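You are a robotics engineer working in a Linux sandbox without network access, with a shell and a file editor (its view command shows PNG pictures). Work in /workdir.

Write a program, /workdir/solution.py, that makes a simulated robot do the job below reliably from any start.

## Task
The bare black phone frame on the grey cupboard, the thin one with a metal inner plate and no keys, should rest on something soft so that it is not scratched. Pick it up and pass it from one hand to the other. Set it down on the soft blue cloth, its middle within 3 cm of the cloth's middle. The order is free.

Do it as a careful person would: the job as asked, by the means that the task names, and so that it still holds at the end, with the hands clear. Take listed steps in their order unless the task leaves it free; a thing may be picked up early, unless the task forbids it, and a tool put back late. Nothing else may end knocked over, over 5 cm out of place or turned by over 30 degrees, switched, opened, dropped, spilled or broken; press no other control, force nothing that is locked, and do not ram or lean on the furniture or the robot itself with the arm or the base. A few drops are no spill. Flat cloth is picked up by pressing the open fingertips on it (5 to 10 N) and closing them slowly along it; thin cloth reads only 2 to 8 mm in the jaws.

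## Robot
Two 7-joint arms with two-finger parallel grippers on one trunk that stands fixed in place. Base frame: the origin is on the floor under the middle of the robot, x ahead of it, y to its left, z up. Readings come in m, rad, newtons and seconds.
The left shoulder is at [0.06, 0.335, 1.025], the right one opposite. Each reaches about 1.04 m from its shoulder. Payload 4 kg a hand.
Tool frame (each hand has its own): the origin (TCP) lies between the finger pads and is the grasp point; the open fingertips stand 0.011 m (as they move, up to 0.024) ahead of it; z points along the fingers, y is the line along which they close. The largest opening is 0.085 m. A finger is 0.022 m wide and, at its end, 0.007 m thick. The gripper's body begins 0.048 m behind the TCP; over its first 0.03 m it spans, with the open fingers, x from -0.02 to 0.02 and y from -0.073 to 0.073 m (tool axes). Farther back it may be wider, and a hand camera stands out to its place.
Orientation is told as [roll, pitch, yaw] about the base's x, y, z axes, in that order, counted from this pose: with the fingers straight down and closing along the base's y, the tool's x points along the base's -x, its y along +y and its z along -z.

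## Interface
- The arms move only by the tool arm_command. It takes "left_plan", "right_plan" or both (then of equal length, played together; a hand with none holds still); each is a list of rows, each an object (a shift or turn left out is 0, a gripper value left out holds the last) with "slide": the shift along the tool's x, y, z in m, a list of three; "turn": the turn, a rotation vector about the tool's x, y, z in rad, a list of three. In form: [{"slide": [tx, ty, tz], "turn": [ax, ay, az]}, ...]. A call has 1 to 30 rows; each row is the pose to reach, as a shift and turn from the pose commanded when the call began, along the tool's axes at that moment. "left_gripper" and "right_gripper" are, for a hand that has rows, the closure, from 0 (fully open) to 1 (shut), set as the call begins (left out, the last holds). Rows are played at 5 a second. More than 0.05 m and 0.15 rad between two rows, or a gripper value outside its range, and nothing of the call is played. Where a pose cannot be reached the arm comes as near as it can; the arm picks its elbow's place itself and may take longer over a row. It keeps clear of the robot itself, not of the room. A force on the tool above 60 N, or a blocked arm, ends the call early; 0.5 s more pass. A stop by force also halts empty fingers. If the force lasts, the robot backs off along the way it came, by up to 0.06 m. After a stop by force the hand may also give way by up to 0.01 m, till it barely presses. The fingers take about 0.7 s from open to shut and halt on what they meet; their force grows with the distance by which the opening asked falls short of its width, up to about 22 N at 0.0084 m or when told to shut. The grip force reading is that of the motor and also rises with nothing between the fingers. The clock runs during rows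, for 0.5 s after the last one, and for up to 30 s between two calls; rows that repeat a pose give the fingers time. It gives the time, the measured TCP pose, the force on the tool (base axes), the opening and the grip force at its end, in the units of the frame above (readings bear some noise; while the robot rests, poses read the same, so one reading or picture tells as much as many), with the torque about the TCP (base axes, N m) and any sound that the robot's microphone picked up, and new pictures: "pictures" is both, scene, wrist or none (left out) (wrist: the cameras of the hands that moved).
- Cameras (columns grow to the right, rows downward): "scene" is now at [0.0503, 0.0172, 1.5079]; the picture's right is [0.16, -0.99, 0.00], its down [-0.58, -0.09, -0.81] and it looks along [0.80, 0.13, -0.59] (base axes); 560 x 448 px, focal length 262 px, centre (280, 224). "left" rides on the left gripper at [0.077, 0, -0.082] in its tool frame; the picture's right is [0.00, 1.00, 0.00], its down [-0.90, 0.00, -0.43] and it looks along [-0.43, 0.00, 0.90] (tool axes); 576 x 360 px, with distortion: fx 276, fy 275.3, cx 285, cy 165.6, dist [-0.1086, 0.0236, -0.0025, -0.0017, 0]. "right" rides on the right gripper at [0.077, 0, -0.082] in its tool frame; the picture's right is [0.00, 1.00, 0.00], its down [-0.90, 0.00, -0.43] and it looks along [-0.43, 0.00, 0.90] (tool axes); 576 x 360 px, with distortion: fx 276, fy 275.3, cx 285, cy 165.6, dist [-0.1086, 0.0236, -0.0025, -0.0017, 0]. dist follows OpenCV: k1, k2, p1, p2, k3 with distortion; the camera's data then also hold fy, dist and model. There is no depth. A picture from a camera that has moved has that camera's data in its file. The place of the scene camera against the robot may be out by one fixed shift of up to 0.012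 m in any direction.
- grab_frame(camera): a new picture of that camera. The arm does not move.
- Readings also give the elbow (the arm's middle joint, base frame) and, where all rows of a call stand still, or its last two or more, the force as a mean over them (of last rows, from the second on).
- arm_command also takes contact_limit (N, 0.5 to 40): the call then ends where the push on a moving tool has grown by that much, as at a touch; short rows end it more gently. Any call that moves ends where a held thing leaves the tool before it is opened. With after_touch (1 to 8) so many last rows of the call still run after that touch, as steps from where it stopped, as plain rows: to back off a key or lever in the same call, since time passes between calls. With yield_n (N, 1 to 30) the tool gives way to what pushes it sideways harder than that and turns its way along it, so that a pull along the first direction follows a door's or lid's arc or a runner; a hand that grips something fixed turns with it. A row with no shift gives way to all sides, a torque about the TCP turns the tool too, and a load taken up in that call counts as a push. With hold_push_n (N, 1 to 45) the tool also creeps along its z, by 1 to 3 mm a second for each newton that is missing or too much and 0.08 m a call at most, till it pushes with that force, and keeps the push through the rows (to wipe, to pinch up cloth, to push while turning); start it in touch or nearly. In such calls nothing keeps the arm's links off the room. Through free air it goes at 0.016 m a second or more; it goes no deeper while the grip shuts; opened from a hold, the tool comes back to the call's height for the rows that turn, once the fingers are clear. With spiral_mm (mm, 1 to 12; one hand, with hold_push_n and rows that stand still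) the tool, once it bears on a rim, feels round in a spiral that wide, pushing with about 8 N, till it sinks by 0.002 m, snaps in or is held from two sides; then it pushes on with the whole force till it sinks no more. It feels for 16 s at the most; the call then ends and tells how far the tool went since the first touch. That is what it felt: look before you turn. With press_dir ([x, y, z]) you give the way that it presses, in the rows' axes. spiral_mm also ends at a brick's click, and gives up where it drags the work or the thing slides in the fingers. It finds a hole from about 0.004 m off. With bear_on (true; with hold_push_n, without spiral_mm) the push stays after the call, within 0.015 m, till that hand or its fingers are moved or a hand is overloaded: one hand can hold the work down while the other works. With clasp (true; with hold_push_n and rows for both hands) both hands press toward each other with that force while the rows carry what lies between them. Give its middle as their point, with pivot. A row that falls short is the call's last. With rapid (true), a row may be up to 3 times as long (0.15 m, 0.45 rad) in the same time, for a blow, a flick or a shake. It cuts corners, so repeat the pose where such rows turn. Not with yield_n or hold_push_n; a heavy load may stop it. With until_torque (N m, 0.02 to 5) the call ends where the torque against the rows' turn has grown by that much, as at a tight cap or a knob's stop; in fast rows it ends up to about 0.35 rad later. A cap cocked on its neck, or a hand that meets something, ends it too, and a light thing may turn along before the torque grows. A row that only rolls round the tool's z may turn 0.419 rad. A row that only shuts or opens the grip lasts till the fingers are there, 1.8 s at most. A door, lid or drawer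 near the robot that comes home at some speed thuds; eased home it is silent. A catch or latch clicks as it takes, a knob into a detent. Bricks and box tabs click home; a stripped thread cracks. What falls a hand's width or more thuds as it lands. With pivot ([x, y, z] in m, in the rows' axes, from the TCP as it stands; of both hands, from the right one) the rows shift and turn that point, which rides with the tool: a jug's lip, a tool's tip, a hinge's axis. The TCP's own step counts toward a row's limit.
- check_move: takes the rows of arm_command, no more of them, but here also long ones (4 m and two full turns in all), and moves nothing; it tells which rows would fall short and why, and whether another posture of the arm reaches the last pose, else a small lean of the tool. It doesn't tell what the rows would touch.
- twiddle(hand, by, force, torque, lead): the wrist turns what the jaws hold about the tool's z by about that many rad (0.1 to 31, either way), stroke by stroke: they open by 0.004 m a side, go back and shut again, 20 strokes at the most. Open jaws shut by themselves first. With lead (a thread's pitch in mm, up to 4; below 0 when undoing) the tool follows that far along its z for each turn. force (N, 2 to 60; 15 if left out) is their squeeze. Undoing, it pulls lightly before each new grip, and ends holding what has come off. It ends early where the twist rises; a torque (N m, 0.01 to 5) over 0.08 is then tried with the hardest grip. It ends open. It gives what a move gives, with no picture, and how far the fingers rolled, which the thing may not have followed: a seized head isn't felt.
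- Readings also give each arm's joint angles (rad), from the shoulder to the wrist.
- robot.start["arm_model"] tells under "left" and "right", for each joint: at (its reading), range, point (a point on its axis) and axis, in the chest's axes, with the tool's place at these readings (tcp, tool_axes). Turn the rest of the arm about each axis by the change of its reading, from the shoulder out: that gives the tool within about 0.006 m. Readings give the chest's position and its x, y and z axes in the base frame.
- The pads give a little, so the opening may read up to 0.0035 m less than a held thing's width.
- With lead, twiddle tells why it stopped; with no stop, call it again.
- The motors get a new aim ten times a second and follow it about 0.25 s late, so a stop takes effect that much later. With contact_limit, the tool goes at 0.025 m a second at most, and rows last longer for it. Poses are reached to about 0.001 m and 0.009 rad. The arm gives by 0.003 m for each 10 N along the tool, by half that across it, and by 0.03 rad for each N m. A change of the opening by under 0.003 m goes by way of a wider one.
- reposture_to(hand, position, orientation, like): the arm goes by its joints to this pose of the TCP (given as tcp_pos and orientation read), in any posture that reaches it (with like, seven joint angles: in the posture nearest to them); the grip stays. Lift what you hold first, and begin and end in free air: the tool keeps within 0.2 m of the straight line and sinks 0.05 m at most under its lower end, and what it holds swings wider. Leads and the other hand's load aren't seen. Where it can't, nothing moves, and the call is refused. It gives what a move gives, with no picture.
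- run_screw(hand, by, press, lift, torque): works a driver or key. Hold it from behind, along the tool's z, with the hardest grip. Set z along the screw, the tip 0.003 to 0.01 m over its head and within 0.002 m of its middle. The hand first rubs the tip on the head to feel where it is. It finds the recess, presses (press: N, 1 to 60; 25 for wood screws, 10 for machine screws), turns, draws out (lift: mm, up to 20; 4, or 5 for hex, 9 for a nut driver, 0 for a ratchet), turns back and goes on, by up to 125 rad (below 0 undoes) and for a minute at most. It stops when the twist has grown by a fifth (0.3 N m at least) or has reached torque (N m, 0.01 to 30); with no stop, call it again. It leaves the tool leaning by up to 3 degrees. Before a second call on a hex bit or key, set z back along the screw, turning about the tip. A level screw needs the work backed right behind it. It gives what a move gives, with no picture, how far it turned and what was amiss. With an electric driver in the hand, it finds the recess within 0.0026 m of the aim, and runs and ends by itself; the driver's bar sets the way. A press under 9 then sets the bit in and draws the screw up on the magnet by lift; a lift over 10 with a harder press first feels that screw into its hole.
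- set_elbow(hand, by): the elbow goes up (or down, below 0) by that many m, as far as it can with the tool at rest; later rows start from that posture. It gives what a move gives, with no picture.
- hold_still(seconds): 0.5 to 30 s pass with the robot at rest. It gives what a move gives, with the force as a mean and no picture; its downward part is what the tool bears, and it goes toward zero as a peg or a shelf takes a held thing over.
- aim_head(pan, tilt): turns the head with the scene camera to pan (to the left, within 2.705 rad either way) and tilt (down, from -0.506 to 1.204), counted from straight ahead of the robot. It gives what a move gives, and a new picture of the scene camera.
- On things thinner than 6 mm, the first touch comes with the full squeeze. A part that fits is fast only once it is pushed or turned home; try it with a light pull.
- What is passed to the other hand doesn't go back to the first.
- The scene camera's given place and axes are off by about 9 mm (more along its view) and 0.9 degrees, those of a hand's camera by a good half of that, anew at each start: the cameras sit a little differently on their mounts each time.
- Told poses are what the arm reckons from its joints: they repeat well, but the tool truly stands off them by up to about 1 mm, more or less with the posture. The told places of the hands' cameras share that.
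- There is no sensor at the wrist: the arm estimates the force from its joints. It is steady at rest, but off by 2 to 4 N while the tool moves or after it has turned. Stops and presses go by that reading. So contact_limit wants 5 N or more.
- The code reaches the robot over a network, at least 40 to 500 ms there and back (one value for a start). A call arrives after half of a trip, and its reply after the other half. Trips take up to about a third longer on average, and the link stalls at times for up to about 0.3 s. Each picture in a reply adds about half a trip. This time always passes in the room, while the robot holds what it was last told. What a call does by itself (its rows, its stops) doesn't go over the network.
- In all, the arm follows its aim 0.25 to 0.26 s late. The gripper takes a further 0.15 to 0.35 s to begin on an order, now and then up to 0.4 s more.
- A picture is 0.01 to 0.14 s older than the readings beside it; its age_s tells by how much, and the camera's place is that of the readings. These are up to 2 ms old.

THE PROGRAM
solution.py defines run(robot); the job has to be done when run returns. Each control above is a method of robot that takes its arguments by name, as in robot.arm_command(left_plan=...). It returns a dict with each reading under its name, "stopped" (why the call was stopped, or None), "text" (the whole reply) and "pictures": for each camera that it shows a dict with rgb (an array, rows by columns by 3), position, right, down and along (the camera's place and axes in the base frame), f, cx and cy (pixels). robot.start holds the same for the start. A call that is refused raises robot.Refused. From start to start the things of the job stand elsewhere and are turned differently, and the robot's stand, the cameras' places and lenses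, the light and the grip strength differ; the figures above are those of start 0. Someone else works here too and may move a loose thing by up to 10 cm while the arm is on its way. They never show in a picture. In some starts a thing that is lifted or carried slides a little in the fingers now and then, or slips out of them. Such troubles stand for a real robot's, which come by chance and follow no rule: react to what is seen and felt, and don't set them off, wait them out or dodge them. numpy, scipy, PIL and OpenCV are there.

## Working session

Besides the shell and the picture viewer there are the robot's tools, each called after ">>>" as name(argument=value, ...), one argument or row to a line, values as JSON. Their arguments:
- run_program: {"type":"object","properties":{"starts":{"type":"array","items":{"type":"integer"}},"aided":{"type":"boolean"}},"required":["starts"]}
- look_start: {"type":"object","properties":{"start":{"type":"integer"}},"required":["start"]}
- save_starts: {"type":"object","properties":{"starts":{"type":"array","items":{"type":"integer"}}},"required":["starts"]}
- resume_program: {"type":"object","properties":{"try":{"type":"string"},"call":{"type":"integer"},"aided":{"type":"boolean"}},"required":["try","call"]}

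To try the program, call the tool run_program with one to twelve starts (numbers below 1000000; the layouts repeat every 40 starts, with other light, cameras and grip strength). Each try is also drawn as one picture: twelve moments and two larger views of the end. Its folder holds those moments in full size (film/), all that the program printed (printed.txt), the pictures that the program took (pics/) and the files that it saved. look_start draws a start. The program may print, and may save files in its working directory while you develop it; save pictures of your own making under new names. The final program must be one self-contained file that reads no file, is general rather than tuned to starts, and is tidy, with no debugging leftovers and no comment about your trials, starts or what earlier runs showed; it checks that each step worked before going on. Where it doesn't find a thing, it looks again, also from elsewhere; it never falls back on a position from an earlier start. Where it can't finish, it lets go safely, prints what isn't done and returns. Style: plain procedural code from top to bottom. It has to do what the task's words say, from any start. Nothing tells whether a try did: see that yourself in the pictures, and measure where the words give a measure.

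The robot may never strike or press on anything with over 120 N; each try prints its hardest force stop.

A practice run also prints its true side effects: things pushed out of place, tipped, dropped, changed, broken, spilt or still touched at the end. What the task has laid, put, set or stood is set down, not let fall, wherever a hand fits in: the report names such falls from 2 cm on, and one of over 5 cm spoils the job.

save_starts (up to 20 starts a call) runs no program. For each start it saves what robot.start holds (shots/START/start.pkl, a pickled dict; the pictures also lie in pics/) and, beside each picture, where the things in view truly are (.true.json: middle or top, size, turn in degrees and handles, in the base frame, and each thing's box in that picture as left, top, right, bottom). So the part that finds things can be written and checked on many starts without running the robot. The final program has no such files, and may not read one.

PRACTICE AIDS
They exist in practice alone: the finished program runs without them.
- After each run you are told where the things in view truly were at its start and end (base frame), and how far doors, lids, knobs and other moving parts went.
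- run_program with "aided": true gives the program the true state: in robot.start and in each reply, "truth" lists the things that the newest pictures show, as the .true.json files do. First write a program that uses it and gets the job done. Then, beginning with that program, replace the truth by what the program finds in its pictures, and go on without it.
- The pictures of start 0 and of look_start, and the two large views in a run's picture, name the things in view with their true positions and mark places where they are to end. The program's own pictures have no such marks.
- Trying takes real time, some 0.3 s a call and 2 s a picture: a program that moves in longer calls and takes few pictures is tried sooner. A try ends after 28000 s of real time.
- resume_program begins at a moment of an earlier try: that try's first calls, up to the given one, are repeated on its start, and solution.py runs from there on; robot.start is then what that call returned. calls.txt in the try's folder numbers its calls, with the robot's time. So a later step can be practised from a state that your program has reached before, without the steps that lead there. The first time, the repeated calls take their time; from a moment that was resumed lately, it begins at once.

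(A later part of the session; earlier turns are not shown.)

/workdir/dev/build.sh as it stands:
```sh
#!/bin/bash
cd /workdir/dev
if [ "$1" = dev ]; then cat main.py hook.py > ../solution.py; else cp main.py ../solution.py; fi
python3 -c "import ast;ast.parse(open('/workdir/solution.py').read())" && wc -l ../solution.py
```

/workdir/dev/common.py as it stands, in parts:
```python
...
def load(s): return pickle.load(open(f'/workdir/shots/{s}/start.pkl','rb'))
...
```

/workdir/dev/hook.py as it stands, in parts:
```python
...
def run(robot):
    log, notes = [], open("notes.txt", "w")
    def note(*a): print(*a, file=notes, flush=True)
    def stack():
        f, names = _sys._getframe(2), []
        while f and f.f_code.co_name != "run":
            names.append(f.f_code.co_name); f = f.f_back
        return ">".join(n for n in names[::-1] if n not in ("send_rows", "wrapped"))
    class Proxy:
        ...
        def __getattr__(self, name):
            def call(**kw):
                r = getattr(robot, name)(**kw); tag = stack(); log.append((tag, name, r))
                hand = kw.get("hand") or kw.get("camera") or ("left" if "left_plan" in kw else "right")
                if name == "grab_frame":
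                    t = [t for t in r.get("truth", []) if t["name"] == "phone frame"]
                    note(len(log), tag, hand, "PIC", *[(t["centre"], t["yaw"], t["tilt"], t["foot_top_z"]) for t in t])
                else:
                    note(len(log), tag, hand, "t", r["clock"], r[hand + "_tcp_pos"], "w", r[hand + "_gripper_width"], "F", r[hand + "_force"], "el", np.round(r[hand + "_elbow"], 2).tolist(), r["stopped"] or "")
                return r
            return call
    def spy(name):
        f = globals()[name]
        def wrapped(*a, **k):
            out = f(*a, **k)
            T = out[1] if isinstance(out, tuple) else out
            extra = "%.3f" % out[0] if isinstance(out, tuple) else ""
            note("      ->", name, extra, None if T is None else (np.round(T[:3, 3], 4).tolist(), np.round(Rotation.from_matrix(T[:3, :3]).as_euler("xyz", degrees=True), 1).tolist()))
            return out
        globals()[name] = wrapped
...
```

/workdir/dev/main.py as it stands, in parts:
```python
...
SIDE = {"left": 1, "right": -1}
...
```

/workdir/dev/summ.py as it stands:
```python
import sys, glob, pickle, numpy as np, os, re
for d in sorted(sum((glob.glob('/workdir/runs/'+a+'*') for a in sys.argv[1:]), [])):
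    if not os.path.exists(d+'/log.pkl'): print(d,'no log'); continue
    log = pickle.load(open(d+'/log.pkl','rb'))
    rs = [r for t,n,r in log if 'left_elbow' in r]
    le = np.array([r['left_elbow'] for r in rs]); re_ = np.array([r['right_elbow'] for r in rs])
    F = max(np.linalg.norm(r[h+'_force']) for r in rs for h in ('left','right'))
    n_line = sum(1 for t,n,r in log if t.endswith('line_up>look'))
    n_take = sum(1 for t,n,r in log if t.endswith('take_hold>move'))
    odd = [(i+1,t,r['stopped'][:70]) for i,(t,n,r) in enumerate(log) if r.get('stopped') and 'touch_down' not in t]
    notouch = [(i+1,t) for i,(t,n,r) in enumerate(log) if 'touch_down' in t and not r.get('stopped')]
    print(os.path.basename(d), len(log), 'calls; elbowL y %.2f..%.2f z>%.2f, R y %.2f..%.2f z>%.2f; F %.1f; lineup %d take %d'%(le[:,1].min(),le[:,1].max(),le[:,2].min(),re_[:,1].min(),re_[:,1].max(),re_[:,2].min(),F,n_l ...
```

>>> run_program(
  starts=[16,17,18,19,20,21,22,23,24,25,26,27],
  aided=true,
)

```text
start 16: the program ran to its end; ended at 115 s after 60 calls; force stops 0; side effects: none; picture: runs/012_start16/film.png
truly, at the start (base frame, m): phone frame middle [0.672, -0.024, 0.803], turned -90.0 degrees; wiping cloth middle [0.674, -0.173, 0.803], its own corners [[0.6, -0.104, 0.805], [0.606, -0.241, 0.803], [0.743, -0.24, 0.803], [0.737, -0.102, 0.803]], 100% lying open; flat battery middle [0.7, 0.173, 0.802], turned -94.0 degrees; new battery middle [0.7, 0.263, 0.802], turned -84.0 degrees; steel dish middle [0.68, -0.34, 0.818], turned -90.0 degrees; speakers drawer middle [0.919, 0.115, 1.026], slid to -0.0 (shut 0.0, open 0.113); flex strips drawer middle [0.919, 0.115, 0.974], slid to 0.0 (shut 0.0, open 0.113); sim trays drawer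 middle [0.919, 0.204, 1.026], slid to 0.0 (shut 0.0, open 0.113); ports drawer middle [0.919, 0.204, 0.974], slid to 0.0 (shut 0.0, open 0.113); antennas drawer middle [0.919, 0.115, 0.922], slid to -0.0 (shut 0.0, open 0.113); mics drawer middle [0.919, 0.204, 0.922], slid to 0.0 (shut 0.0, open 0.113); buzzers drawer middle [0.919, 0.026, 1.026], slid to 0.0 (shut 0.0, open 0.113); shields drawer middle [0.919, 0.026, 0.974], slid to -0.0 (shut 0.0, open 0.113); lenses drawer middle [0.919, 0.115, 0.87], slid to -0.0 (shut 0.0, open 0.113); fuses drawer middle [0.919, 0.204, 0.87], slid to 0.0 (shut 0.0, open 0.113); sockets drawer middle [0.919, 0.026, 0.922], slid to -0.0 (shut 0.0, open 0.113)
truly, at the end (base frame, m): phone frame middle [0.673, -0.173, 0.808], turned 90.0 degrees; wiping cloth middle [0.672, -0.173, 0.803], its own corners [[0.6, -0.105, 0.805], [0.605, -0.241, 0.803], [0.742, -0.24, 0.803], [0.736, -0.102, 0.803]], 100% lying open; flat battery middle [0.7, 0.173, 0.802], turned -94.0 degrees; steel dish middle [0.68, -0.34, 0.818], turned -90.0 degrees; new battery middle [0.7, 0.263, 0.802], turned -84.0 degrees; sim trays drawer middle [0.919, 0.204, 1.026], slid to 0.0 (shut 0.0, open 0.113); speakers drawer middle [0.919, 0.115, 1.026], slid to -0.0 (shut 0.0, open 0.113); ports drawer middle [0.919, 0.204, 0.974], slid to 0.0 (shut 0.0, open 0.113); flex strips drawer middle [0.919, 0.115, 0.974], slid to 0.0 (shut 0.0, open 0.113); mics drawer middle [0.919, 0.204, 0.922], slid to 0.0 (shut 0.0, open 0.113); antennas drawer middle [0.919, 0.115, 0.922], slid to -0.0 (shut 0.0, open 0.113); screws drawer middle [0.919, 0.293, 1.026], slid to 0.0 (shut 0.0, open 0.113); antenna board middle [0.915, 0.101, 0.914], turned -15.0 degrees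; cameras drawer middle [0.919, 0.293, 0.974], slid to -0.0 (shut 0.0, open 0.113); buzzers drawer middle [0.919, 0.026, 1.026], slid to 0.0 (shut 0.0, open 0.113); shields drawer middle [0.919, 0.026, 0.974], slid to -0.0 (shut 0.0, open 0.113)
truly, parts that move: speakers drawer slides from 0 (shut) to 113 (open) mm: -0 at the start, -0 to -0 on the way, -0 at the end; flex strips drawer slides from 0 (shut) to 113 (open) mm: 0 at the start, 0 to 0 on the way, 0 at the end; sim trays drawer slides from 0 (shut) to 113 (open) mm: 0 at the start, 0 to 0 on the way, 0 at the end; ports drawer slides from 0 (shut) to 113 (open) mm: 0 at the start, 0 to 0 on the way, 0 at the end; antennas drawer slides from 0 (shut) to 113 (open) mm: -0 at the start, -0 to -0 on the way, -0 at the end; mics drawer slides from 0 (shut) to 113 (open) mm: 0 at the start, 0 to 0 on the way, 0 at the end; buzzers drawer slides from 0 (shut) to 113 (open) mm: 0 at the start, 0 to 0 on the way, 0 at the end; shields drawer slides from 0 (shut) to 113 (open) mm: -0 at the start, -0 to -0 on the way, -0 at the end
Done: the frame changed hands and lies 0.7 cm from the cloth's middle.

start 17: the program ran to its end; ended at 112 s after 60 calls; force stops 0; side effects: none; picture: runs/012_start17/film.png
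truly, at the start (base frame, m): phone frame middle [0.724, -0.032, 0.803], turned -90.0 degrees; wiping cloth middle [0.724, -0.173, 0.803], its own corners [[0.65, -0.104, 0.805], [0.656, -0.241, 0.803], [0.793, -0.24, 0.803], [0.787, -0.102, 0.803]], 100% lying open; steel dish middle [0.73, -0.34, 0.818], turned -90.0 degrees; flat battery middle [0.788, 0.21, 0.802], turned -94.0 degrees; new battery middle [0.788, 0.3, 0.802], turned -84.0 degrees
truly, at the end (base frame, m): phone frame middle [0.724, -0.171, 0.808], turned 90.0 degrees; wiping cloth middle [0.723, -0.172, 0.803], its own corners [[0.65, -0.104, 0.805], [0.655, -0.241, 0.803], [0.793, -0.24, 0.803], [0.787, -0.102, 0.803]], 100% lying open; steel dish middle [0.73, -0.34, 0.818], turned -90.0 degrees; flat battery middle [0.788, 0.21, 0.802], turned -94.0 degrees; new battery middle [0.788, 0.3, 0.802], turned -84.0 degrees; sim trays drawer middle [0.969, 0.204, 1.026], slid to 0.0 (shut 0.0, open 0.113); speakers drawer middle [0.969, 0.115, 1.026], slid to -0.0 (shut 0.0, open 0.113); ports drawer middle [0.969, 0.204, 0.974], slid to 0.0 (shut 0.0, open 0.113); flex strips drawer middle [0.969, 0.115, 0.974], slid to 0.0 (shut 0.0, open 0.113); mics drawer middle [0.969, 0.204, 0.922], slid to 0.0 (shut 0.0, open 0.113); antennas drawer middle [0.969, 0.115, 0.922], slid to -0.0 (shut 0.0, open 0.113); screws drawer middle [0.969, 0.293, 1.026], slid to 0.0 (shut 0.0, open 0.113); cameras drawer middle [0.969, 0.293, 0.974], slid to -0.0 (shut 0.0, open 0.113); buzzers drawer middle [0.969, 0.026, 1.026], slid to 0.0 (shut 0.0, open 0.113); battery charger middle [0.89, -0.11, 0.813], turned -90.0 degrees; shields drawer middle [0.969, 0.026, 0.974], slid to -0.0 (shut 0.0, open 0.113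)
truly, parts that move: sim trays drawer slides from 0 (shut) to 113 (open) mm: 0 at the start, 0 to 0 on the way, 0 at the end; speakers drawer slides from 0 (shut) to 113 (open) mm: -0 at the start, -0 to -0 on the way, -0 at the end; ports drawer slides from 0 (shut) to 113 (open) mm: 0 at the start, 0 to 0 on the way, 0 at the end; flex strips drawer slides from 0 (shut) to 113 (open) mm: 0 at the start, 0 to 0 on the way, 0 at the end; mics drawer slides from 0 (shut) to 113 (open) mm: 0 at the start, 0 to 0 on the way, 0 at the end; antennas drawer slides from 0 (shut) to 113 (open) mm: -0 at the start, -0 to -0 on the way, -0 at the end; screws drawer slides from 0 (shut) to 113 (open) mm: 0 at the start, 0 to 0 on the way, 0 at the end; cameras drawer slides from 0 (shut) to 113 (open) mm: -0 at the start, -0 to -0 on the way, -0 at the end
Done: the frame changed hands and lies 0.8 cm from the cloth's middle.

start 18: the program ran to its end; ended at 97 s after 63 calls; force stops 0; side effects: none; picture: runs/012_start18/film.png
truly, at the start (base frame, m): phone frame middle [0.798, 0.189, 0.803], turned -90.0 degrees; wiping cloth middle [0.774, -0.073, 0.803], its own corners [[0.7, -0.004, 0.805], [0.706, -0.141, 0.803], [0.843, -0.14, 0.803], [0.837, -0.002, 0.803]], 100% lying open; steel dish middle [0.78, -0.24, 0.818], turned -90.0 degrees
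truly, at the end (base frame, m): phone frame middle [0.774, -0.072, 0.808], turned 90.0 degrees; wiping cloth middle [0.772, -0.074, 0.803], its own corners [[0.699, -0.007, 0.805], [0.705, -0.144, 0.803], [0.843, -0.14, 0.803], [0.836, -0.003, 0.803]], 100% lying open; steel dish middle [0.78, -0.24, 0.818], turned -90.0 degrees; flat battery middle [0.86, 0.31, 0.802], turned -94.0 degrees; new battery middle [0.86, 0.4, 0.802], turned -84.0 degrees; buzzers drawer middle [1.019, 0.126, 1.026], slid to 0.0 (shut 0.0, open 0.113); speakers drawer middle [1.019, 0.215, 1.026], slid to -0.0 (shut 0.0, open 0.113); shields drawer middle [1.019, 0.126, 0.974], slid to -0.0 (shut 0.0, open 0.113); flex strips drawer middle [1.019, 0.215, 0.974], slid to 0.0 (shut 0.0, open 0.113)
truly, parts that move: speakers drawer slides from 0 (shut) to 113 (open) mm: -0 at the start, -0 to -0 on the way, -0 at the end; buzzers drawer slides from 0 (shut) to 113 (open) mm: 0 at the start, 0 to 0 on the way, 0 at the end; flex strips drawer slides from 0 (shut) to 113 (open) mm: 0 at the start, 0 to 0 on the way, 0 at the end; shields drawer slides from 0 (shut) to 113 (open) mm: -0 at the start, -0 to -0 on the way, -0 at the end; antennas drawer slides from 0 (shut) to 113 (open) mm: -0 at the start, -0 to -0 on the way, -0 at the end; lenses drawer slides from 0 (shut) to 113 (open) mm: -0 at the start, -0 to -0 on the way, -0 at the end; sockets drawer slides from 0 (shut) to 113 (open) mm: -0 at the start, -0 to -0 on the way, -0 at the end; picks drawer slides from 0 (shut) to 113 (open) mm: 0 at the start, 0 to 0 on the way, 0 at the end
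Done: the frame changed hands and lies 0.9 cm from the cloth's middle.

start 19: the program ran to its end; ended at 97 s after 60 calls; force stops 0; side effects: none; picture: runs/012_start19/film.png
truly, at the start (base frame, m): phone frame middle [0.682, 0.037, 0.803], turned -90.0 degrees; wiping cloth middle [0.674, -0.123, 0.803], its own corners [[0.6, -0.054, 0.805], [0.606, -0.191, 0.803], [0.743, -0.19, 0.803], [0.737, -0.052, 0.803]], 100% lying open; steel dish middle [0.68, -0.29, 0.818], turned -90.0 degrees
truly, at the end (base frame, m): phone frame middle [0.673, -0.122, 0.808], turned 90.0 degrees; wiping cloth middle [0.673, -0.122, 0.803], its own corners [[0.6, -0.054, 0.805], [0.606, -0.191, 0.803], [0.743, -0.19, 0.803], [0.737, -0.052, 0.803]], 100% lying open; steel dish middle [0.68, -0.29, 0.818], turned -90.0 degrees; flat battery middle [0.775, 0.26, 0.802], turned -94.0 degrees; speakers drawer middle [0.919, 0.165, 1.026], slid to -0.0 (shut 0.0, open 0.113); flex strips drawer middle [0.919, 0.165, 0.974], slid to 0.0 (shut 0.0, open 0.113); sim trays drawer middle [0.919, 0.254, 1.026], slid to 0.0 (shut 0.0, open 0.113); new battery middle [0.775, 0.35, 0.802], turned -84.0 degrees; buzzers drawer middle [0.919, 0.076, 1.026], slid to 0.0 (shut 0.0, open 0.113); ports drawer middle [0.919, 0.254, 0.974], slid to 0.0 (shut 0.0, open 0.113); antenna board middle [0.915, 0.151, 0.914], turned -15.0 degrees; antennas drawer middle [0.919, 0.165, 0.922], slid to -0.0 (shut 0.0, open 0.113); shields drawer middle [0.919, 0.076, 0.974], slid to -0.0 (shut 0.0, open 0.113); mics drawer middle [0.919, 0.254, 0.922], slid to 0.0 (shut 0.0, open 0.113); sockets drawer middle [0.919, 0.076, 0.922], slid to -0.0 (shut 0.0, open 0.113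); lenses drawer middle [0.919, 0.165, 0.87], slid to -0.0 (shut 0.0, open 0.113)
truly, parts that move: speakers drawer slides from 0 (shut) to 113 (open) mm: -0 at the start, -0 to -0 on the way, -0 at the end; flex strips drawer slides from 0 (shut) to 113 (open) mm: 0 at the start, 0 to 0 on the way, 0 at the end; buzzers drawer slides from 0 (shut) to 113 (open) mm: 0 at the start, 0 to 0 on the way, 0 at the end; antennas drawer slides from 0 (shut) to 113 (open) mm: -0 at the start, -0 to -0 on the way, -0 at the end; shields drawer slides from 0 (shut) to 113 (open) mm: -0 at the start, -0 to -0 on the way, -0 at the end; mics drawer slides from 0 (shut) to 113 (open) mm: 0 at the start, 0 to 0 on the way, 0 at the end; sockets drawer slides from 0 (shut) to 113 (open) mm: -0 at the start, -0 to -0 on the way, -0 at the end; lenses drawer slides from 0 (shut) to 113 (open) mm: -0 at the start, -0 to -0 on the way, -0 at the end
Done: the frame changed hands and lies 0.1 cm from the cloth's middle.

start 20: the program ran to its end; ended at 99 s after 61 calls; force stops 0; side effects: none; picture: runs/012_start20/film.png
truly, at the start (base frame, m): phone frame middle [0.74, 0.231, 0.803], turned -90.0 degrees; wiping cloth middle [0.674, -0.072, 0.803], its own corners [[0.6, -0.004, 0.805], [0.606, -0.141, 0.803], [0.743, -0.14, 0.803], [0.737, -0.002, 0.803]], 100% lying open; steel dish middle [0.68, -0.24, 0.818], turned -90.0 degrees; flat battery middle [0.774, 0.31, 0.802], turned -94.0 degrees; new battery middle [0.774, 0.4, 0.802], turned -84.0 degrees
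truly, at the end (base frame, m): phone frame middle [0.67, -0.076, 0.808], turned 91.0 degrees; wiping cloth middle [0.67, -0.076, 0.803], its own corners [[0.596, -0.009, 0.805], [0.604, -0.146, 0.803], [0.741, -0.141, 0.803], [0.733, -0.004, 0.803]], 100% lying open; steel dish middle [0.68, -0.24, 0.818], turned -90.0 degrees; flat battery middle [0.774, 0.31, 0.802], turned -94.0 degrees; buzzers drawer middle [0.919, 0.127, 1.026], slid to 0.0 (shut 0.0, open 0.113); speakers drawer middle [0.919, 0.216, 1.026], slid to -0.0 (shut 0.0, open 0.113); shields drawer middle [0.919, 0.127, 0.974], slid to -0.0 (shut 0.0, open 0.113); flex strips drawer middle [0.919, 0.216, 0.974], slid to 0.0 (shut 0.0, open 0.113); antenna board middle [0.915, 0.201, 0.914], turned -15.0 degrees; sockets drawer middle [0.919, 0.127, 0.922], slid to -0.0 (shut 0.0, open 0.113); antennas drawer middle [0.919, 0.216, 0.922], slid to -0.0 (shut 0.0, open 0.113); sim trays drawer middle [0.919, 0.305, 1.026], slid to 0.0 (shut 0.0, open 0.113); ports drawer middle [0.919, 0.305, 0.974], slid to 0.0 (shut 0.0, open 0.113); picks drawer middle [0.919, 0.127, 0.87], slid to 0.0 (shut 0.0, open 0.113); lenses drawer middle [0.919, 0.216, 0.87], slid to -0.0 (shut 0.0, open 0.113); new battery middle [0.774, 0.4, 0.802], turned -84.0 degrees
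truly, parts that move: buzzers drawer slides from 0 (shut) to 113 (open) mm: 0 at the start, 0 to 0 on the way, 0 at the end; speakers drawer slides from 0 (shut) to 113 (open) mm: -0 at the start, -0 to -0 on the way, -0 at the end; shields drawer slides from 0 (shut) to 113 (open) mm: -0 at the start, -0 to -0 on the way, -0 at the end; flex strips drawer slides from 0 (shut) to 113 (open) mm: 0 at the start, 0 to 0 on the way, 0 at the end; sockets drawer slides from 0 (shut) to 113 (open) mm: -0 at the start, -0 to -0 on the way, -0 at the end; antennas drawer slides from 0 (shut) to 113 (open) mm: -0 at the start, -0 to -0 on the way, -0 at the end; sim trays drawer slides from 0 (shut) to 113 (open) mm: 0 at the start, 0 to 0 on the way, 0 at the end; ports drawer slides from 0 (shut) to 113 (open) mm: 0 at the start, 0 to 0 on the way, 0 at the end
Done: the frame changed hands and lies 0.4 cm from the cloth's middle.

start 21: the program ran to its end; ended at 127 s after 65 calls; force stops 0; side effects: none; picture: runs/012_start21/film.png
truly, at the start (base frame, m): phone frame middle [0.777, 0.134, 0.803], turned -90.0 degrees; wiping cloth middle [0.774, -0.122, 0.803], its own corners [[0.7, -0.054, 0.805], [0.706, -0.191, 0.803], [0.843, -0.19, 0.803], [0.837, -0.052, 0.803]], 100% lying open; steel dish middle [0.78, -0.29, 0.818], turned -90.0 degrees
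truly, at the end (base frame, m): phone frame middle [0.771, -0.126, 0.808], turned 91.0 degrees; wiping cloth middle [0.771, -0.125, 0.803], its own corners [[0.697, -0.058, 0.805], [0.704, -0.195, 0.803], [0.841, -0.191, 0.803], [0.834, -0.054, 0.803]], 100% lying open; steel dish middle [0.78, -0.29, 0.818], turned -90.0 degrees; flat battery middle [0.853, 0.26, 0.802], turned -94.0 degrees; new battery middle [0.853, 0.35, 0.802], turned -84.0 degrees; speakers drawer middle [1.019, 0.166, 1.026], slid to -0.0 (shut 0.0, open 0.113); flex strips drawer middle [1.019, 0.166, 0.974], slid to 0.0 (shut 0.0, open 0.113); sim trays drawer middle [1.019, 0.255, 1.026], slid to 0.0 (shut 0.0, open 0.113); buzzers drawer middle [1.019, 0.077, 1.026], slid to 0.0 (shut 0.0, open 0.113); ports drawer middle [1.019, 0.255, 0.974], slid to 0.0 (shut 0.0, open 0.113)
truly, parts that move: speakers drawer slides from 0 (shut) to 113 (open) mm: -0 at the start, -0 to -0 on the way, -0 at the end; flex strips drawer slides from 0 (shut) to 113 (open) mm: 0 at the start, 0 to 0 on the way, 0 at the end; sim trays drawer slides from 0 (shut) to 113 (open) mm: 0 at the start, 0 to 0 on the way, 0 at the end; buzzers drawer slides from 0 (shut) to 113 (open) mm: 0 at the start, 0 to 0 on the way, 0 at the end; antennas drawer slides from 0 (shut) to 113 (open) mm: -0 at the start, -0 to -0 on the way, -0 at the end; lenses drawer slides from 0 (shut) to 113 (open) mm: -0 at the start, -0 to -0 on the way, -0 at the end; sockets drawer slides from 0 (shut) to 113 (open) mm: -0 at the start, -0 to -0 on the way, -0 at the end; picks drawer slides from 0 (shut) to 113 (open) mm: 0 at the start, 0 to 0 on the way, 0 at the end
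Done: the frame changed hands and lies 0.5 cm from the cloth's middle.

start 22: the program ran to its end; ended at 106 s after 61 calls; force stops 0; side effects: none; picture: runs/012_start22/film.png
truly, at the start (base frame, m): phone frame middle [0.719, 0.122, 0.803], turned -90.0 degrees; wiping cloth middle [0.724, -0.123, 0.803], its own corners [[0.65, -0.054, 0.805], [0.656, -0.191, 0.803], [0.793, -0.19, 0.803], [0.787, -0.052, 0.803]], 100% lying open; steel dish middle [0.73, -0.29, 0.818], turned -90.0 degrees
truly, at the end (base frame, m): phone frame middle [0.724, -0.123, 0.808], turned 90.0 degrees; wiping cloth middle [0.724, -0.122, 0.803], its own corners [[0.65, -0.054, 0.805], [0.656, -0.191, 0.803], [0.793, -0.19, 0.803], [0.787, -0.052, 0.803]], 100% lying open; steel dish middle [0.73, -0.29, 0.818], turned -90.0 degrees; flat battery middle [0.803, 0.26, 0.802], turned -94.0 degrees; new battery middle [0.803, 0.35, 0.802], turned -84.0 degrees; speakers drawer middle [0.969, 0.165, 1.026], slid to -0.0 (shut 0.0, open 0.113); flex strips drawer middle [0.969, 0.165, 0.974], slid to 0.0 (shut 0.0, open 0.113); sim trays drawer middle [0.969, 0.254, 1.026], slid to 0.0 (shut 0.0, open 0.113); buzzers drawer middle [0.969, 0.076, 1.026], slid to 0.0 (shut 0.0, open 0.113); ports drawer middle [0.969, 0.254, 0.974], slid to 0.0 (shut 0.0, open 0.113); antennas drawer middle [0.969, 0.165, 0.922], slid to -0.0 (shut 0.0, open 0.113); shields drawer middle [0.969, 0.076, 0.974], slid to -0.0 (shut 0.0, open 0.113); mics drawer middle [0.969, 0.254, 0.922], slid to 0.0 (shut 0.0, open 0.113); sockets drawer middle [0.969, 0.076, 0.922], slid to -0.0 (shut 0.0, open 0.113); lenses drawer middle [0.969, 0.165, 0.87], slid to -0.0 (shut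 0.0, open 0.113); screws drawer middle [0.969, 0.343, 1.026], slid to 0.0 (shut 0.0, open 0.113)
truly, parts that move: speakers drawer slides from 0 (shut) to 113 (open) mm: -0 at the start, -0 to -0 on the way, -0 at the end; flex strips drawer slides from 0 (shut) to 113 (open) mm: 0 at the start, 0 to 0 on the way, 0 at the end; sim trays drawer slides from 0 (shut) to 113 (open) mm: 0 at the start, 0 to 0 on the way, 0 at the end; buzzers drawer slides from 0 (shut) to 113 (open) mm: 0 at the start, 0 to 0 on the way, 0 at the end; ports drawer slides from 0 (shut) to 113 (open) mm: 0 at the start, 0 to 0 on the way, 0 at the end; antennas drawer slides from 0 (shut) to 113 (open) mm: -0 at the start, -0 to -0 on the way, -0 at the end; shields drawer slides from 0 (shut) to 113 (open) mm: -0 at the start, -0 to -0 on the way, -0 at the end; mics drawer slides from 0 (shut) to 113 (open) mm: 0 at the start, 0 to 0 on the way, 0 at the end
Done: the frame changed hands and lies 0.2 cm from the cloth's middle.

start 23: the program ran to its end; ended at 98 s after 61 calls; force stops 0; side effects: none; picture: runs/012_start23/film.png
truly, at the start (base frame, m): phone frame middle [0.836, 0.135, 0.803], turned -90.0 degrees; wiping cloth middle [0.774, -0.073, 0.803], its own corners [[0.7, -0.004, 0.805], [0.706, -0.141, 0.803], [0.843, -0.14, 0.803], [0.837, -0.002, 0.803]], 100% lying open; steel dish middle [0.78, -0.24, 0.818], turned -90.0 degrees
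truly, at the end (base frame, m): phone frame middle [0.772, -0.071, 0.808], turned 90.0 degrees; wiping cloth middle [0.772, -0.071, 0.803], its own corners [[0.699, -0.002, 0.805], [0.704, -0.139, 0.803], [0.841, -0.139, 0.803], [0.836, -0.002, 0.803]], 100% lying open; steel dish middle [0.78, -0.24, 0.818], turned -90.0 degrees; flat battery middle [0.88, 0.31, 0.802], turned -94.0 degrees; buzzers drawer middle [1.019, 0.126, 1.026], slid to 0.0 (shut 0.0, open 0.113); speakers drawer middle [1.019, 0.215, 1.026], slid to -0.0 (shut 0.0, open 0.113); new battery middle [0.88, 0.4, 0.802], turned -84.0 degrees; shields drawer middle [1.019, 0.126, 0.974], slid to -0.0 (shut 0.0, open 0.113); flex strips drawer middle [1.019, 0.215, 0.974], slid to 0.0 (shut 0.0, open 0.113)
truly, parts that move: buzzers drawer slides from 0 (shut) to 113 (open) mm: 0 at the start, 0 to 0 on the way, 0 at the end; speakers drawer slides from 0 (shut) to 113 (open) mm: -0 at the start, -0 to -0 on the way, -0 at the end; shields drawer slides from 0 (shut) to 113 (open) mm: -0 at the start, -0 to -0 on the way, -0 at the end; flex strips drawer slides from 0 (shut) to 113 (open) mm: 0 at the start, 0 to 0 on the way, 0 at the end; sockets drawer slides from 0 (shut) to 113 (open) mm: -0 at the start, -0 to -0 on the way, -0 at the end; picks drawer slides from 0 (shut) to 113 (open) mm: 0 at the start, 0 to 0 on the way, 0 at the end; antennas drawer slides from 0 (shut) to 113 (open) mm: -0 at the start, -0 to -0 on the way, -0 at the end; lenses drawer slides from 0 (shut) to 113 (open) mm: -0 at the start, -0 to -0 on the way, -0 at the end
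Done: the frame changed hands and lies 0.4 cm from the cloth's middle.

start 24: the program ran to its end; ended at 95 s after 61 calls; force stops 0; side effects: none; picture: runs/012_start24/film.png
truly, at the start (base frame, m): phone frame middle [0.827, 0.193, 0.803], turned -90.0 degrees; wiping cloth middle [0.724, -0.072, 0.803], its own corners [[0.65, -0.004, 0.805], [0.656, -0.141, 0.803], [0.793, -0.14, 0.803], [0.787, -0.002, 0.803]], 100% lying open; flat battery middle [0.795, 0.31, 0.802], turned -94.0 degrees; steel dish middle [0.73, -0.24, 0.818], turned -90.0 degrees; new battery middle [0.795, 0.4, 0.802], turned -84.0 degrees
truly, at the end (base frame, m): phone frame middle [0.724, -0.072, 0.808], turned 91.0 degrees; wiping cloth middle [0.723, -0.072, 0.803], its own corners [[0.65, -0.004, 0.805], [0.656, -0.141, 0.803], [0.793, -0.139, 0.803], [0.787, -0.002, 0.803]], 100% lying open; steel dish middle [0.73, -0.24, 0.818], turned -90.0 degrees; flat battery middle [0.795, 0.31, 0.802], turned -94.0 degrees; new battery middle [0.795, 0.4, 0.802], turned -84.0 degrees; buzzers drawer middle [0.969, 0.127, 1.026], slid to 0.0 (shut 0.0, open 0.113); speakers drawer middle [0.969, 0.216, 1.026], slid to -0.0 (shut 0.0, open 0.113); shields drawer middle [0.969, 0.127, 0.974], slid to -0.0 (shut 0.0, open 0.113); flex strips drawer middle [0.969, 0.216, 0.974], slid to 0.0 (shut 0.0, open 0.113); sockets drawer middle [0.969, 0.127, 0.922], slid to -0.0 (shut 0.0, open 0.113); earphone socket middle [0.965, 0.112, 0.915], turned 22.0 degrees; antennas drawer middle [0.969, 0.216, 0.922], slid to -0.0 (shut 0.0, open 0.113); sim trays drawer middle [0.969, 0.305, 1.026], slid to 0.0 (shut 0.0, open 0.113); ports drawer middle [0.969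, 0.305, 0.974], slid to 0.0 (shut 0.0, open 0.113); battery charger middle [0.89, -0.01, 0.813], turned -90.0 degrees; camera lens cover middle [0.965, 0.202, 0.861], turned 133.0 degrees
truly, parts that move: buzzers drawer slides from 0 (shut) to 113 (open) mm: 0 at the start, 0 to 0 on the way, 0 at the end; speakers drawer slides from 0 (shut) to 113 (open) mm: -0 at the start, -0 to -0 on the way, -0 at the end; shields drawer slides from 0 (shut) to 113 (open) mm: -0 at the start, -0 to -0 on the way, -0 at the end; flex strips drawer slides from 0 (shut) to 113 (open) mm: 0 at the start, 0 to 0 on the way, 0 at the end; sockets drawer slides from 0 (shut) to 113 (open) mm: -0 at the start, -0 to -0 on the way, -0 at the end; antennas drawer slides from 0 (shut) to 113 (open) mm: -0 at the start, -0 to -0 on the way, -0 at the end; sim trays drawer slides from 0 (shut) to 113 (open) mm: 0 at the start, 0 to 0 on the way, 0 at the end; ports drawer slides from 0 (shut) to 113 (open) mm: 0 at the start, 0 to 0 on the way, 0 at the end
Done: the frame changed hands and lies 0.3 cm from the cloth's middle.

start 25: the program ran to its end; ended at 106 s after 64 calls; force stops 0; side effects: none; picture: runs/012_start25/film.png
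truly, at the start (base frame, m): phone frame middle [0.845, -0.011, 0.803], turned -90.0 degrees; wiping cloth middle [0.774, -0.173, 0.803], its own corners [[0.7, -0.104, 0.805], [0.706, -0.241, 0.803], [0.843, -0.24, 0.803], [0.837, -0.102, 0.803]], 100% lying open; flat battery middle [0.8, 0.157, 0.802], turned -94.0 degrees; new battery middle [0.8, 0.247, 0.802], turned -84.0 degrees; steel dish middle [0.78, -0.34, 0.818], turned -90.0 degrees
truly, at the end (base frame, m): phone frame middle [0.777, -0.172, 0.808], turned 89.0 degrees; wiping cloth middle [0.773, -0.173, 0.803], its own corners [[0.699, -0.104, 0.805], [0.705, -0.242, 0.803], [0.842, -0.24, 0.803], [0.837, -0.102, 0.803]], 100% lying open; flat battery middle [0.8, 0.157, 0.802], turned -94.0 degrees; steel dish middle [0.78, -0.34, 0.818], turned -90.0 degrees; new battery middle [0.8, 0.247, 0.802], turned -84.0 degrees; sim trays drawer middle [1.019, 0.204, 1.026], slid to 0.0 (shut 0.0, open 0.113); speakers drawer middle [1.019, 0.115, 1.026], slid to -0.0 (shut 0.0, open 0.113); ports drawer middle [1.019, 0.204, 0.974], slid to 0.0 (shut 0.0, open 0.113); flex strips drawer middle [1.019, 0.115, 0.974], slid to 0.0 (shut 0.0, open 0.113)
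truly, parts that move: sim trays drawer slides from 0 (shut) to 113 (open) mm: 0 at the start, 0 to 0 on the way, 0 at the end; speakers drawer slides from 0 (shut) to 113 (open) mm: -0 at the start, -0 to -0 on the way, -0 at the end; ports drawer slides from 0 (shut) to 113 (open) mm: 0 at the start, 0 to 0 on the way, 0 at the end; flex strips drawer slides from 0 (shut) to 113 (open) mm: 0 at the start, 0 to 0 on the way, 0 at the end; sockets drawer slides from 0 (shut) to 113 (open) mm: -0 at the start, -0 to -0 on the way, -0 at the end; picks drawer slides from 0 (shut) to 113 (open) mm: 0 at the start, 0 to 0 on the way, 0 at the end; shields drawer slides from 0 (shut) to 113 (open) mm: -0 at the start, -0 to -0 on the way, -0 at the end; odds drawer slides from 0 (shut) to 113 (open) mm: -0 at the start, -0 to -0 on the way, -0 at the end
Done: the frame changed hands and lies 0.5 cm from the cloth's middle.

start 26: the program ran to its end; ended at 114 s after 61 calls; force stops 0; side effects: none; picture: runs/012_start26/film.png
truly, at the start (base frame, m): phone frame middle [0.778, 0.085, 0.803], turned -90.0 degrees; wiping cloth middle [0.774, -0.072, 0.803], its own corners [[0.7, -0.004, 0.805], [0.706, -0.141, 0.803], [0.843, -0.14, 0.803], [0.837, -0.002, 0.803]], 100% lying open; steel dish middle [0.78, -0.24, 0.818], turned -90.0 degrees
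truly, at the end (base frame, m): phone frame middle [0.769, -0.077, 0.808], turned 91.0 degrees; wiping cloth middle [0.77, -0.076, 0.803], its own corners [[0.696, -0.009, 0.805], [0.704, -0.147, 0.803], [0.841, -0.142, 0.803], [0.833, -0.004, 0.803]], 100% lying open; steel dish middle [0.78, -0.24, 0.818], turned -90.0 degrees; flat battery middle [0.8, 0.352, 0.802], turned -94.0 degrees; new battery middle [0.8, 0.442, 0.802], turned -84.0 degrees; buzzers drawer middle [1.019, 0.127, 1.026], slid to 0.0 (shut 0.0, open 0.113); speakers drawer middle [1.019, 0.216, 1.026], slid to -0.0 (shut 0.0, open 0.113); shields drawer middle [1.019, 0.127, 0.974], slid to -0.0 (shut 0.0, open 0.113); flex strips drawer middle [1.019, 0.216, 0.974], slid to 0.0 (shut 0.0, open 0.113)
truly, parts that move: buzzers drawer slides from 0 (shut) to 113 (open) mm: 0 at the start, 0 to 0 on the way, 0 at the end; speakers drawer slides from 0 (shut) to 113 (open) mm: -0 at the start, -0 to -0 on the way, -0 at the end; shields drawer slides from 0 (shut) to 113 (open) mm: -0 at the start, -0 to -0 on the way, -0 at the end; flex strips drawer slides from 0 (shut) to 113 (open) mm: 0 at the start, 0 to 0 on the way, 0 at the end; sockets drawer slides from 0 (shut) to 113 (open) mm: -0 at the start, -0 to -0 on the way, -0 at the end; picks drawer slides from 0 (shut) to 113 (open) mm: 0 at the start, 0 to 0 on the way, 0 at the end; odds drawer slides from 0 (shut) to 113 (open) mm: -0 at the start, -0 to -0 on the way, -0 at the end; antennas drawer slides from 0 (shut) to 113 (open) mm: -0 at the start, -0 to -0 on the way, -0 at the end
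Done: the frame changed hands and lies 0.5 cm from the cloth's middle.

start 27: the program ran to its end; ended at 93 s after 61 calls; force stops 0; side effects: none; picture: runs/012_start27/film.png
truly, at the start (base frame, m): phone frame middle [0.713, 0.228, 0.803], turned -90.0 degrees; wiping cloth middle [0.674, -0.073, 0.803], its own corners [[0.6, -0.004, 0.805], [0.606, -0.141, 0.803], [0.743, -0.14, 0.803], [0.737, -0.002, 0.803]], 100% lying open; steel dish middle [0.68, -0.24, 0.818], turned -90.0 degrees; flat battery middle [0.758, 0.31, 0.802], turned -94.0 degrees; new battery middle [0.758, 0.4, 0.802], turned -84.0 degrees; battery charger middle [0.84, -0.01, 0.813], turned -90.0 degrees; blue keypad phone middle [0.9, -0.17, 0.806], turned -90.0 degrees; speakers drawer middle [0.919, 0.215, 1.026], slid to -0.0 (shut 0.0, open 0.113); sim trays drawer middle [0.919, 0.304, 1.026], slid to 0.0 (shut 0.0, open 0.113)
truly, at the end (base frame, m): phone frame middle [0.672, -0.072, 0.808], turned 90.0 degrees; wiping cloth middle [0.672, -0.071, 0.803], its own corners [[0.599, -0.002, 0.805], [0.604, -0.139, 0.803], [0.741, -0.139, 0.803], [0.736, -0.001, 0.803]], 100% lying open; steel dish middle [0.68, -0.24, 0.818], turned -90.0 degrees; flat battery middle [0.758, 0.31, 0.802], turned -94.0 degrees; buzzers drawer middle [0.919, 0.126, 1.026], slid to 0.0 (shut 0.0, open 0.113); speakers drawer middle [0.919, 0.215, 1.026], slid to -0.0 (shut 0.0, open 0.113); shields drawer middle [0.919, 0.126, 0.974], slid to -0.0 (shut 0.0, open 0.113); flex strips drawer middle [0.919, 0.215, 0.974], slid to 0.0 (shut 0.0, open 0.113); antenna board middle [0.915, 0.201, 0.914], turned -15.0 degrees; sockets drawer middle [0.919, 0.126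, 0.922], slid to -0.0 (shut 0.0, open 0.113); antennas drawer middle [0.919, 0.215, 0.922], slid to -0.0 (shut 0.0, open 0.113); earphone socket middle [0.915, 0.112, 0.915], turned 22.0 degrees; sim trays drawer middle [0.919, 0.304, 1.026], slid to 0.0 (shut 0.0, open 0.113); ports drawer middle [0.919, 0.304, 0.974], slid to 0.0 (shut 0.0, open 0.113); new battery middle [0.758, 0.4, 0.802], turned -84.0 degrees; picks drawer middle [0.919, 0.126, 0.87], slid to 0.0 (shut 0.0, open 0.113)
truly, parts that move: speakers drawer slides from 0 (shut) to 113 (open) mm: -0 at the start, -0 to -0 on the way, -0 at the end; sim trays drawer slides from 0 (shut) to 113 (open) mm: 0 at the start, 0 to 0 on the way, 0 at the end; buzzers drawer slides from 0 (shut) to 113 (open) mm: 0 at the start, 0 to 0 on the way, 0 at the end; shields drawer slides from 0 (shut) to 113 (open) mm: -0 at the start, -0 to -0 on the way, -0 at the end; flex strips drawer slides from 0 (shut) to 113 (open) mm: 0 at the start, 0 to 0 on the way, 0 at the end; sockets drawer slides from 0 (shut) to 113 (open) mm: -0 at the start, -0 to -0 on the way, -0 at the end; antennas drawer slides from 0 (shut) to 113 (open) mm: -0 at the start, -0 to -0 on the way, -0 at the end; ports drawer slides from 0 (shut) to 113 (open) mm: 0 at the start, 0 to 0 on the way, 0 at the end
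Done: the frame changed hands and lies 0.3 cm from the cloth's middle.
```

```bash
cd /workdir/dev && python3 summ.py 012
```

```text
012_start16 60 calls; elbowL y 0.00..0.37 z>1.24, R y -0.51..-0.16 z>1.28; F 5.6; lineup 3 take 3  
012_start17 60 calls; elbowL y 0.01..0.37 z>1.20, R y -0.43..-0.12 z>1.25; F 3.7; lineup 3 take 3  
012_start18 63 calls; elbowL y 0.15..0.50 z>1.22, R y -0.36..-0.08 z>1.22; F 5.1; lineup 3 take 3  
012_start19 60 calls; elbowL y 0.02..0.36 z>1.25, R y -0.44..-0.12 z>1.29; F 8.8; lineup 3 take 3  
012_start20 61 calls; elbowL y 0.15..0.42 z>1.28, R y -0.36..-0.07 z>1.29; F 6.5; lineup 3 take 3  
012_start21 65 calls; elbowL y 0.08..0.36 z>1.20, R y -0.39..-0.11 z>1.22; F 6.6; lineup 5 take 3  
012_start22 61 calls; elbowL y 0.06..0.35 z>1.24, R y -0.39..-0.11 z>1.26; F 11.7; lineup 3 take 3  
012_start23 61 calls; elbowL y 0.13..0.36 z>1.22, R y -0.38..-0.07 z>1.22; F 8.0; lineup 3 take 3  
012_start24 61 calls; elbowL y 0.15..0.36 z>1.25, R y -0.35..-0.07 z>1.26; F 4.5; lineup 3 take 3  
012_start25 64 calls; elbowL y 0.06..0.36 z>1.06, R y -0.43..-0.15 z>1.21; F 3.5; lineup 3 take 3  
012_start26 61 calls; elbowL y 0.08..0.35 z>1.21, R y -0.39..-0.08 z>1.22; F 5.7; lineup 3 take 3  
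012_start27 61 calls; elbowL y 0.13..0.40 z>1.27, R y -0.39..-0.06 z>1.29; F 5.3; lineup 3 take 3  
```

```bash
cd /workdir/dev && cat > wh.py <<'EOF'
import sys,pickle,numpy as np
d,key,thr=sys.argv[1],sys.argv[2],float(sys.argv[3])
log=pickle.load(open('/workdir/runs/'+d+'/log.pkl','rb'))
for i,(t,n,r) in enumerate(log):
    if 'left_elbow' not in r: continue
    v={'R':-r['right_elbow'][1],'L':r['left_elbow'][1],'F':max(np.linalg.norm(r['left_force']),np.linalg.norm(r['right_force']))}[key]
    if v>thr: print(d,i+1,t,round(v,2),r['left_force'] if key=='F' else r['left_elbow'],r['right_force'] if key=='F' else r['right_elbow'])
EOF
python3 wh.py 012_start16 R 0.45; python3 wh.py 011_start13 R 0.44;  python3 wh.py 011_start8 R 0.44; python3 wh.py 012_start18 L 0.42; python3 wh.py 012_start22 F 9.5; python3 wh.py 010_start0 F 9
```

```text
012_start16 1 go_to_posts>move 0.51 [0.153, 0.3721, 1.4329] [0.1909, -0.511, 1.3819]
012_start16 2 go_to_posts>move 0.46 [0.155, 0.3719, 1.4329] [0.2231, -0.4631, 1.39]
012_start16 3 go_to_posts>take_posture 0.46 [0.117, 0.243, 1.4327] [0.223, -0.4629, 1.389]
012_start16 4 go_to_posts>take_posture>move 0.46 [0.1161, 0.2411, 1.432] [0.223, -0.4629, 1.389]
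011_start13 1 go_to_posts>move 0.47 [0.142, 0.348, 1.4371] [0.2519, -0.4719, 1.3709]
011_start13 2 go_to_posts>move 0.46 [0.144, 0.3479, 1.4368] [0.2151, -0.455, 1.3959]
011_start13 3 go_to_posts>take_posture 0.46 [0.116, 0.2401, 1.432] [0.2159, -0.4558, 1.3949]
011_start13 4 go_to_posts>take_posture>move 0.46 [0.1149, 0.2399, 1.432] [0.2159, -0.4558, 1.3949]
011_start8 1 go_to_posts>move 0.46 [0.166, 0.3959, 1.4269] [0.2919, -0.4648, 1.349]
012_start18 1 go_to_posts>move 0.5 [0.2771, 0.4999, 1.3432] [0.2, -0.337, 1.4218]
012_start18 2 go_to_posts>move 0.5 [0.2769, 0.5012, 1.3419] [0.1468, -0.3581, 1.436]
012_start22 5 go_to_posts>take_posture 11.65 [0.3, 2.4, -3.4] [11.1, -3.4, -1.0]
012_start22 6 go_to_posts>take_posture>move 11.0 [0.4, 2.6, -3.4] [10.3, -3.7, -1.1]
012_start22 9 take_posture>move 10.46 [-0.2, 1.2, -3.5] [9.7, -3.8, -0.9]
012_start22 12 pick_up>line_up>move 10.81 [-0.4, -1.1, 0.6] [10.6, -1.9, -0.9]
012_start22 14 pick_up>line_up>move 10.79 [-1.1, -0.4, 0.4] [10.4, -2.5, -1.4]
012_start22 16 pick_up>touch_down 9.84 [-0.3, 0.9, 1.2] [9.5, -2.2, -1.3]
012_start22 21 pick_up>move 10.16 [0.9, 0.7, 0.1] [9.5, -3.4, -1.2]
012_start22 24 carry>move 9.64 [-0.7, 1.4, 0.5] [9.1, -2.9, -1.3]
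012_start22 26 carry>move 9.98 [0.3, 1.4, 1.5] [9.6, -2.7, -0.3]
012_start22 28 carry>move 10.09 [-0.1, 0.8, 0.7] [9.7, -2.7, -0.7]
012_start22 32 pass_over>carry>move 9.71 [-0.2, 0.5, 2.8] [9.2, -3.1, -0.3]
010_start0 9 take_posture>move 9.51 [1.3, 1.1, 3.6] [-9.4, -1.2, -0.8]
010_start0 12 pick_up>line_up>move 9.96 [-2.1, 1.0, -0.2] [-9.6, -0.6, -2.6]
010_start0 14 pick_up>line_up>move 9.84 [0.1, -0.8, -0.3] [-9.7, -1.0, -1.3]
010_start0 16 pick_up>touch_down 9.44 [-2.1, 0.3, 0.6] [-9.0, -1.9, -2.1]
010_start0 18 pick_up>move 9.11 [-1.2, 0.3, -1.4] [-8.4, -2.5, -2.5]
010_start0 21 pick_up>move 9.18 [-1.2, 0.3, -1.9] [-8.8, -2.5, -0.8]
```

View /workdir/runs/012_start16/film.png

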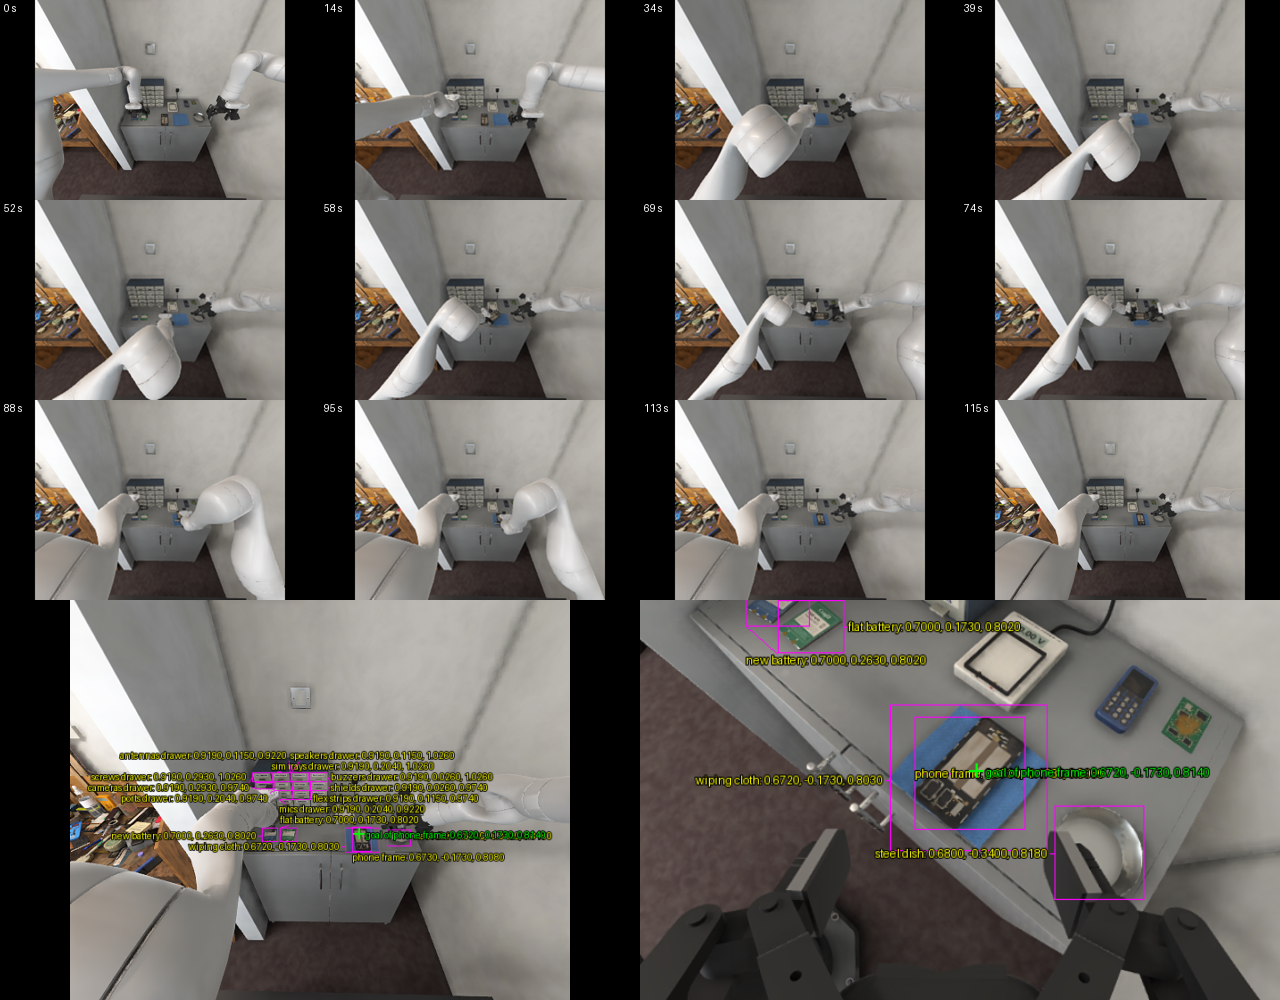

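```bash
cd /workdir/dev && ls ../shots | wc -l && python3 - <<'EOF'
s=open('hook.py').read()
if 'FAULTS' not in s:
    s=s.replace('''            def call(**kw):
                r = getattr(robot, name)(**kw); tag = stack(); log.append((tag, name, r))
''','''            def call(**kw):
                tag = stack(); counts[tag] = counts.get(tag, 0) + 1
                hit = [f for f in faults if f[0] == tag and f[1] == counts[tag]]
                if hit:
                    last = [r for _, _, r in log if "clock" in r][-1]
                    holder = [h for h in SIDE if 0.05 < last[h + "_gripper_width"] < 0.071][0]
                    rows = kw.get(holder + "_plan")
                    if rows and int(hit[0][2] * len(rows)):
                        robot.arm_command(**{holder + "_plan": rows[:int(hit[0][2] * len(rows))]})
                    robot.arm_command(**{holder + "_plan": [{"slide": [0, 0, 0]}] * 2, holder + "_gripper": 0.1})
                    r = robot.arm_command(**{holder + "_plan": [{"slide": [0, 0, 0]}], holder + "_gripper": 1})
                    note("FAULT", hit[0]); print("FAULT", hit[0])
                    if rows: r = dict(r, stopped="injected drop")
                    else: r = getattr(robot, name)(**kw)
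                else:
                    r = getattr(robot, name)(**kw)
                log.append((tag, name, r))
''')
    s=s.replace('''    def note(*a)''','''    counts, faults = {}, FAULTS.get(tuple(robot.start["left_tcp_pos"]), [])
    def note(*a)''')
    open('hook.py','w').write(s)
open('faults.py','w').write('''import sys,pickle
spec=eval(sys.argv[1]) if len(sys.argv)>1 else {}
print("\\n\\nFAULTS =",{tuple(pickle.load(open(f"/workdir/shots/{k}/start.pkl","rb"))["left_tcp_pos"]):v for k,v in spec.items()})
''')
open('build.sh','w').write('''#!/bin/bash
cd /workdir/dev
if [ "$1" = dev ]; then (cat main.py; python3 faults.py "${2:-dict()}"; cat hook.py) > ../solution.py; else cp main.py ../solution.py; fi
python3 -c "import ast;ast.parse(open('/workdir/solution.py').read())" && wc -l ../solution.py
''')
EOF
./build.sh dev '{28:[("pass_over>carry>move",1,0)], 29:[("pass_over>take_hold>move",3,0)], 32:[("pass_over>take_hold>set_fingers",1,0)], 33:[("pass_over>withdraw>move",1,0)], 34:[("lay_down>carry>move",1,0.5)], 35:[("carry>move",3,0.0)], 37:[("carry>move",3,0.5)], 38:[("carry>move",3,0.8)]}'; grep -n "^FAULTS" ../solution.py | cut -c1-300
```

```text
40
735 ../solution.py
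680:FAULTS = {(0.4806, 0.254, 1.0267): [('pass_over>carry>move', 1, 0)], (0.5234, 0.2529, 1.007): [('pass_over>take_hold>move', 3, 0)], (0.4249, 0.1762, 1.0702): [('pass_over>take_hold>set_fingers', 1, 0)], (0.5176, 0.166, 0.9946): [('pass_over>withdraw>move', 1, 0)], (0.4726, 0.2683, 1.0054): [('la
```

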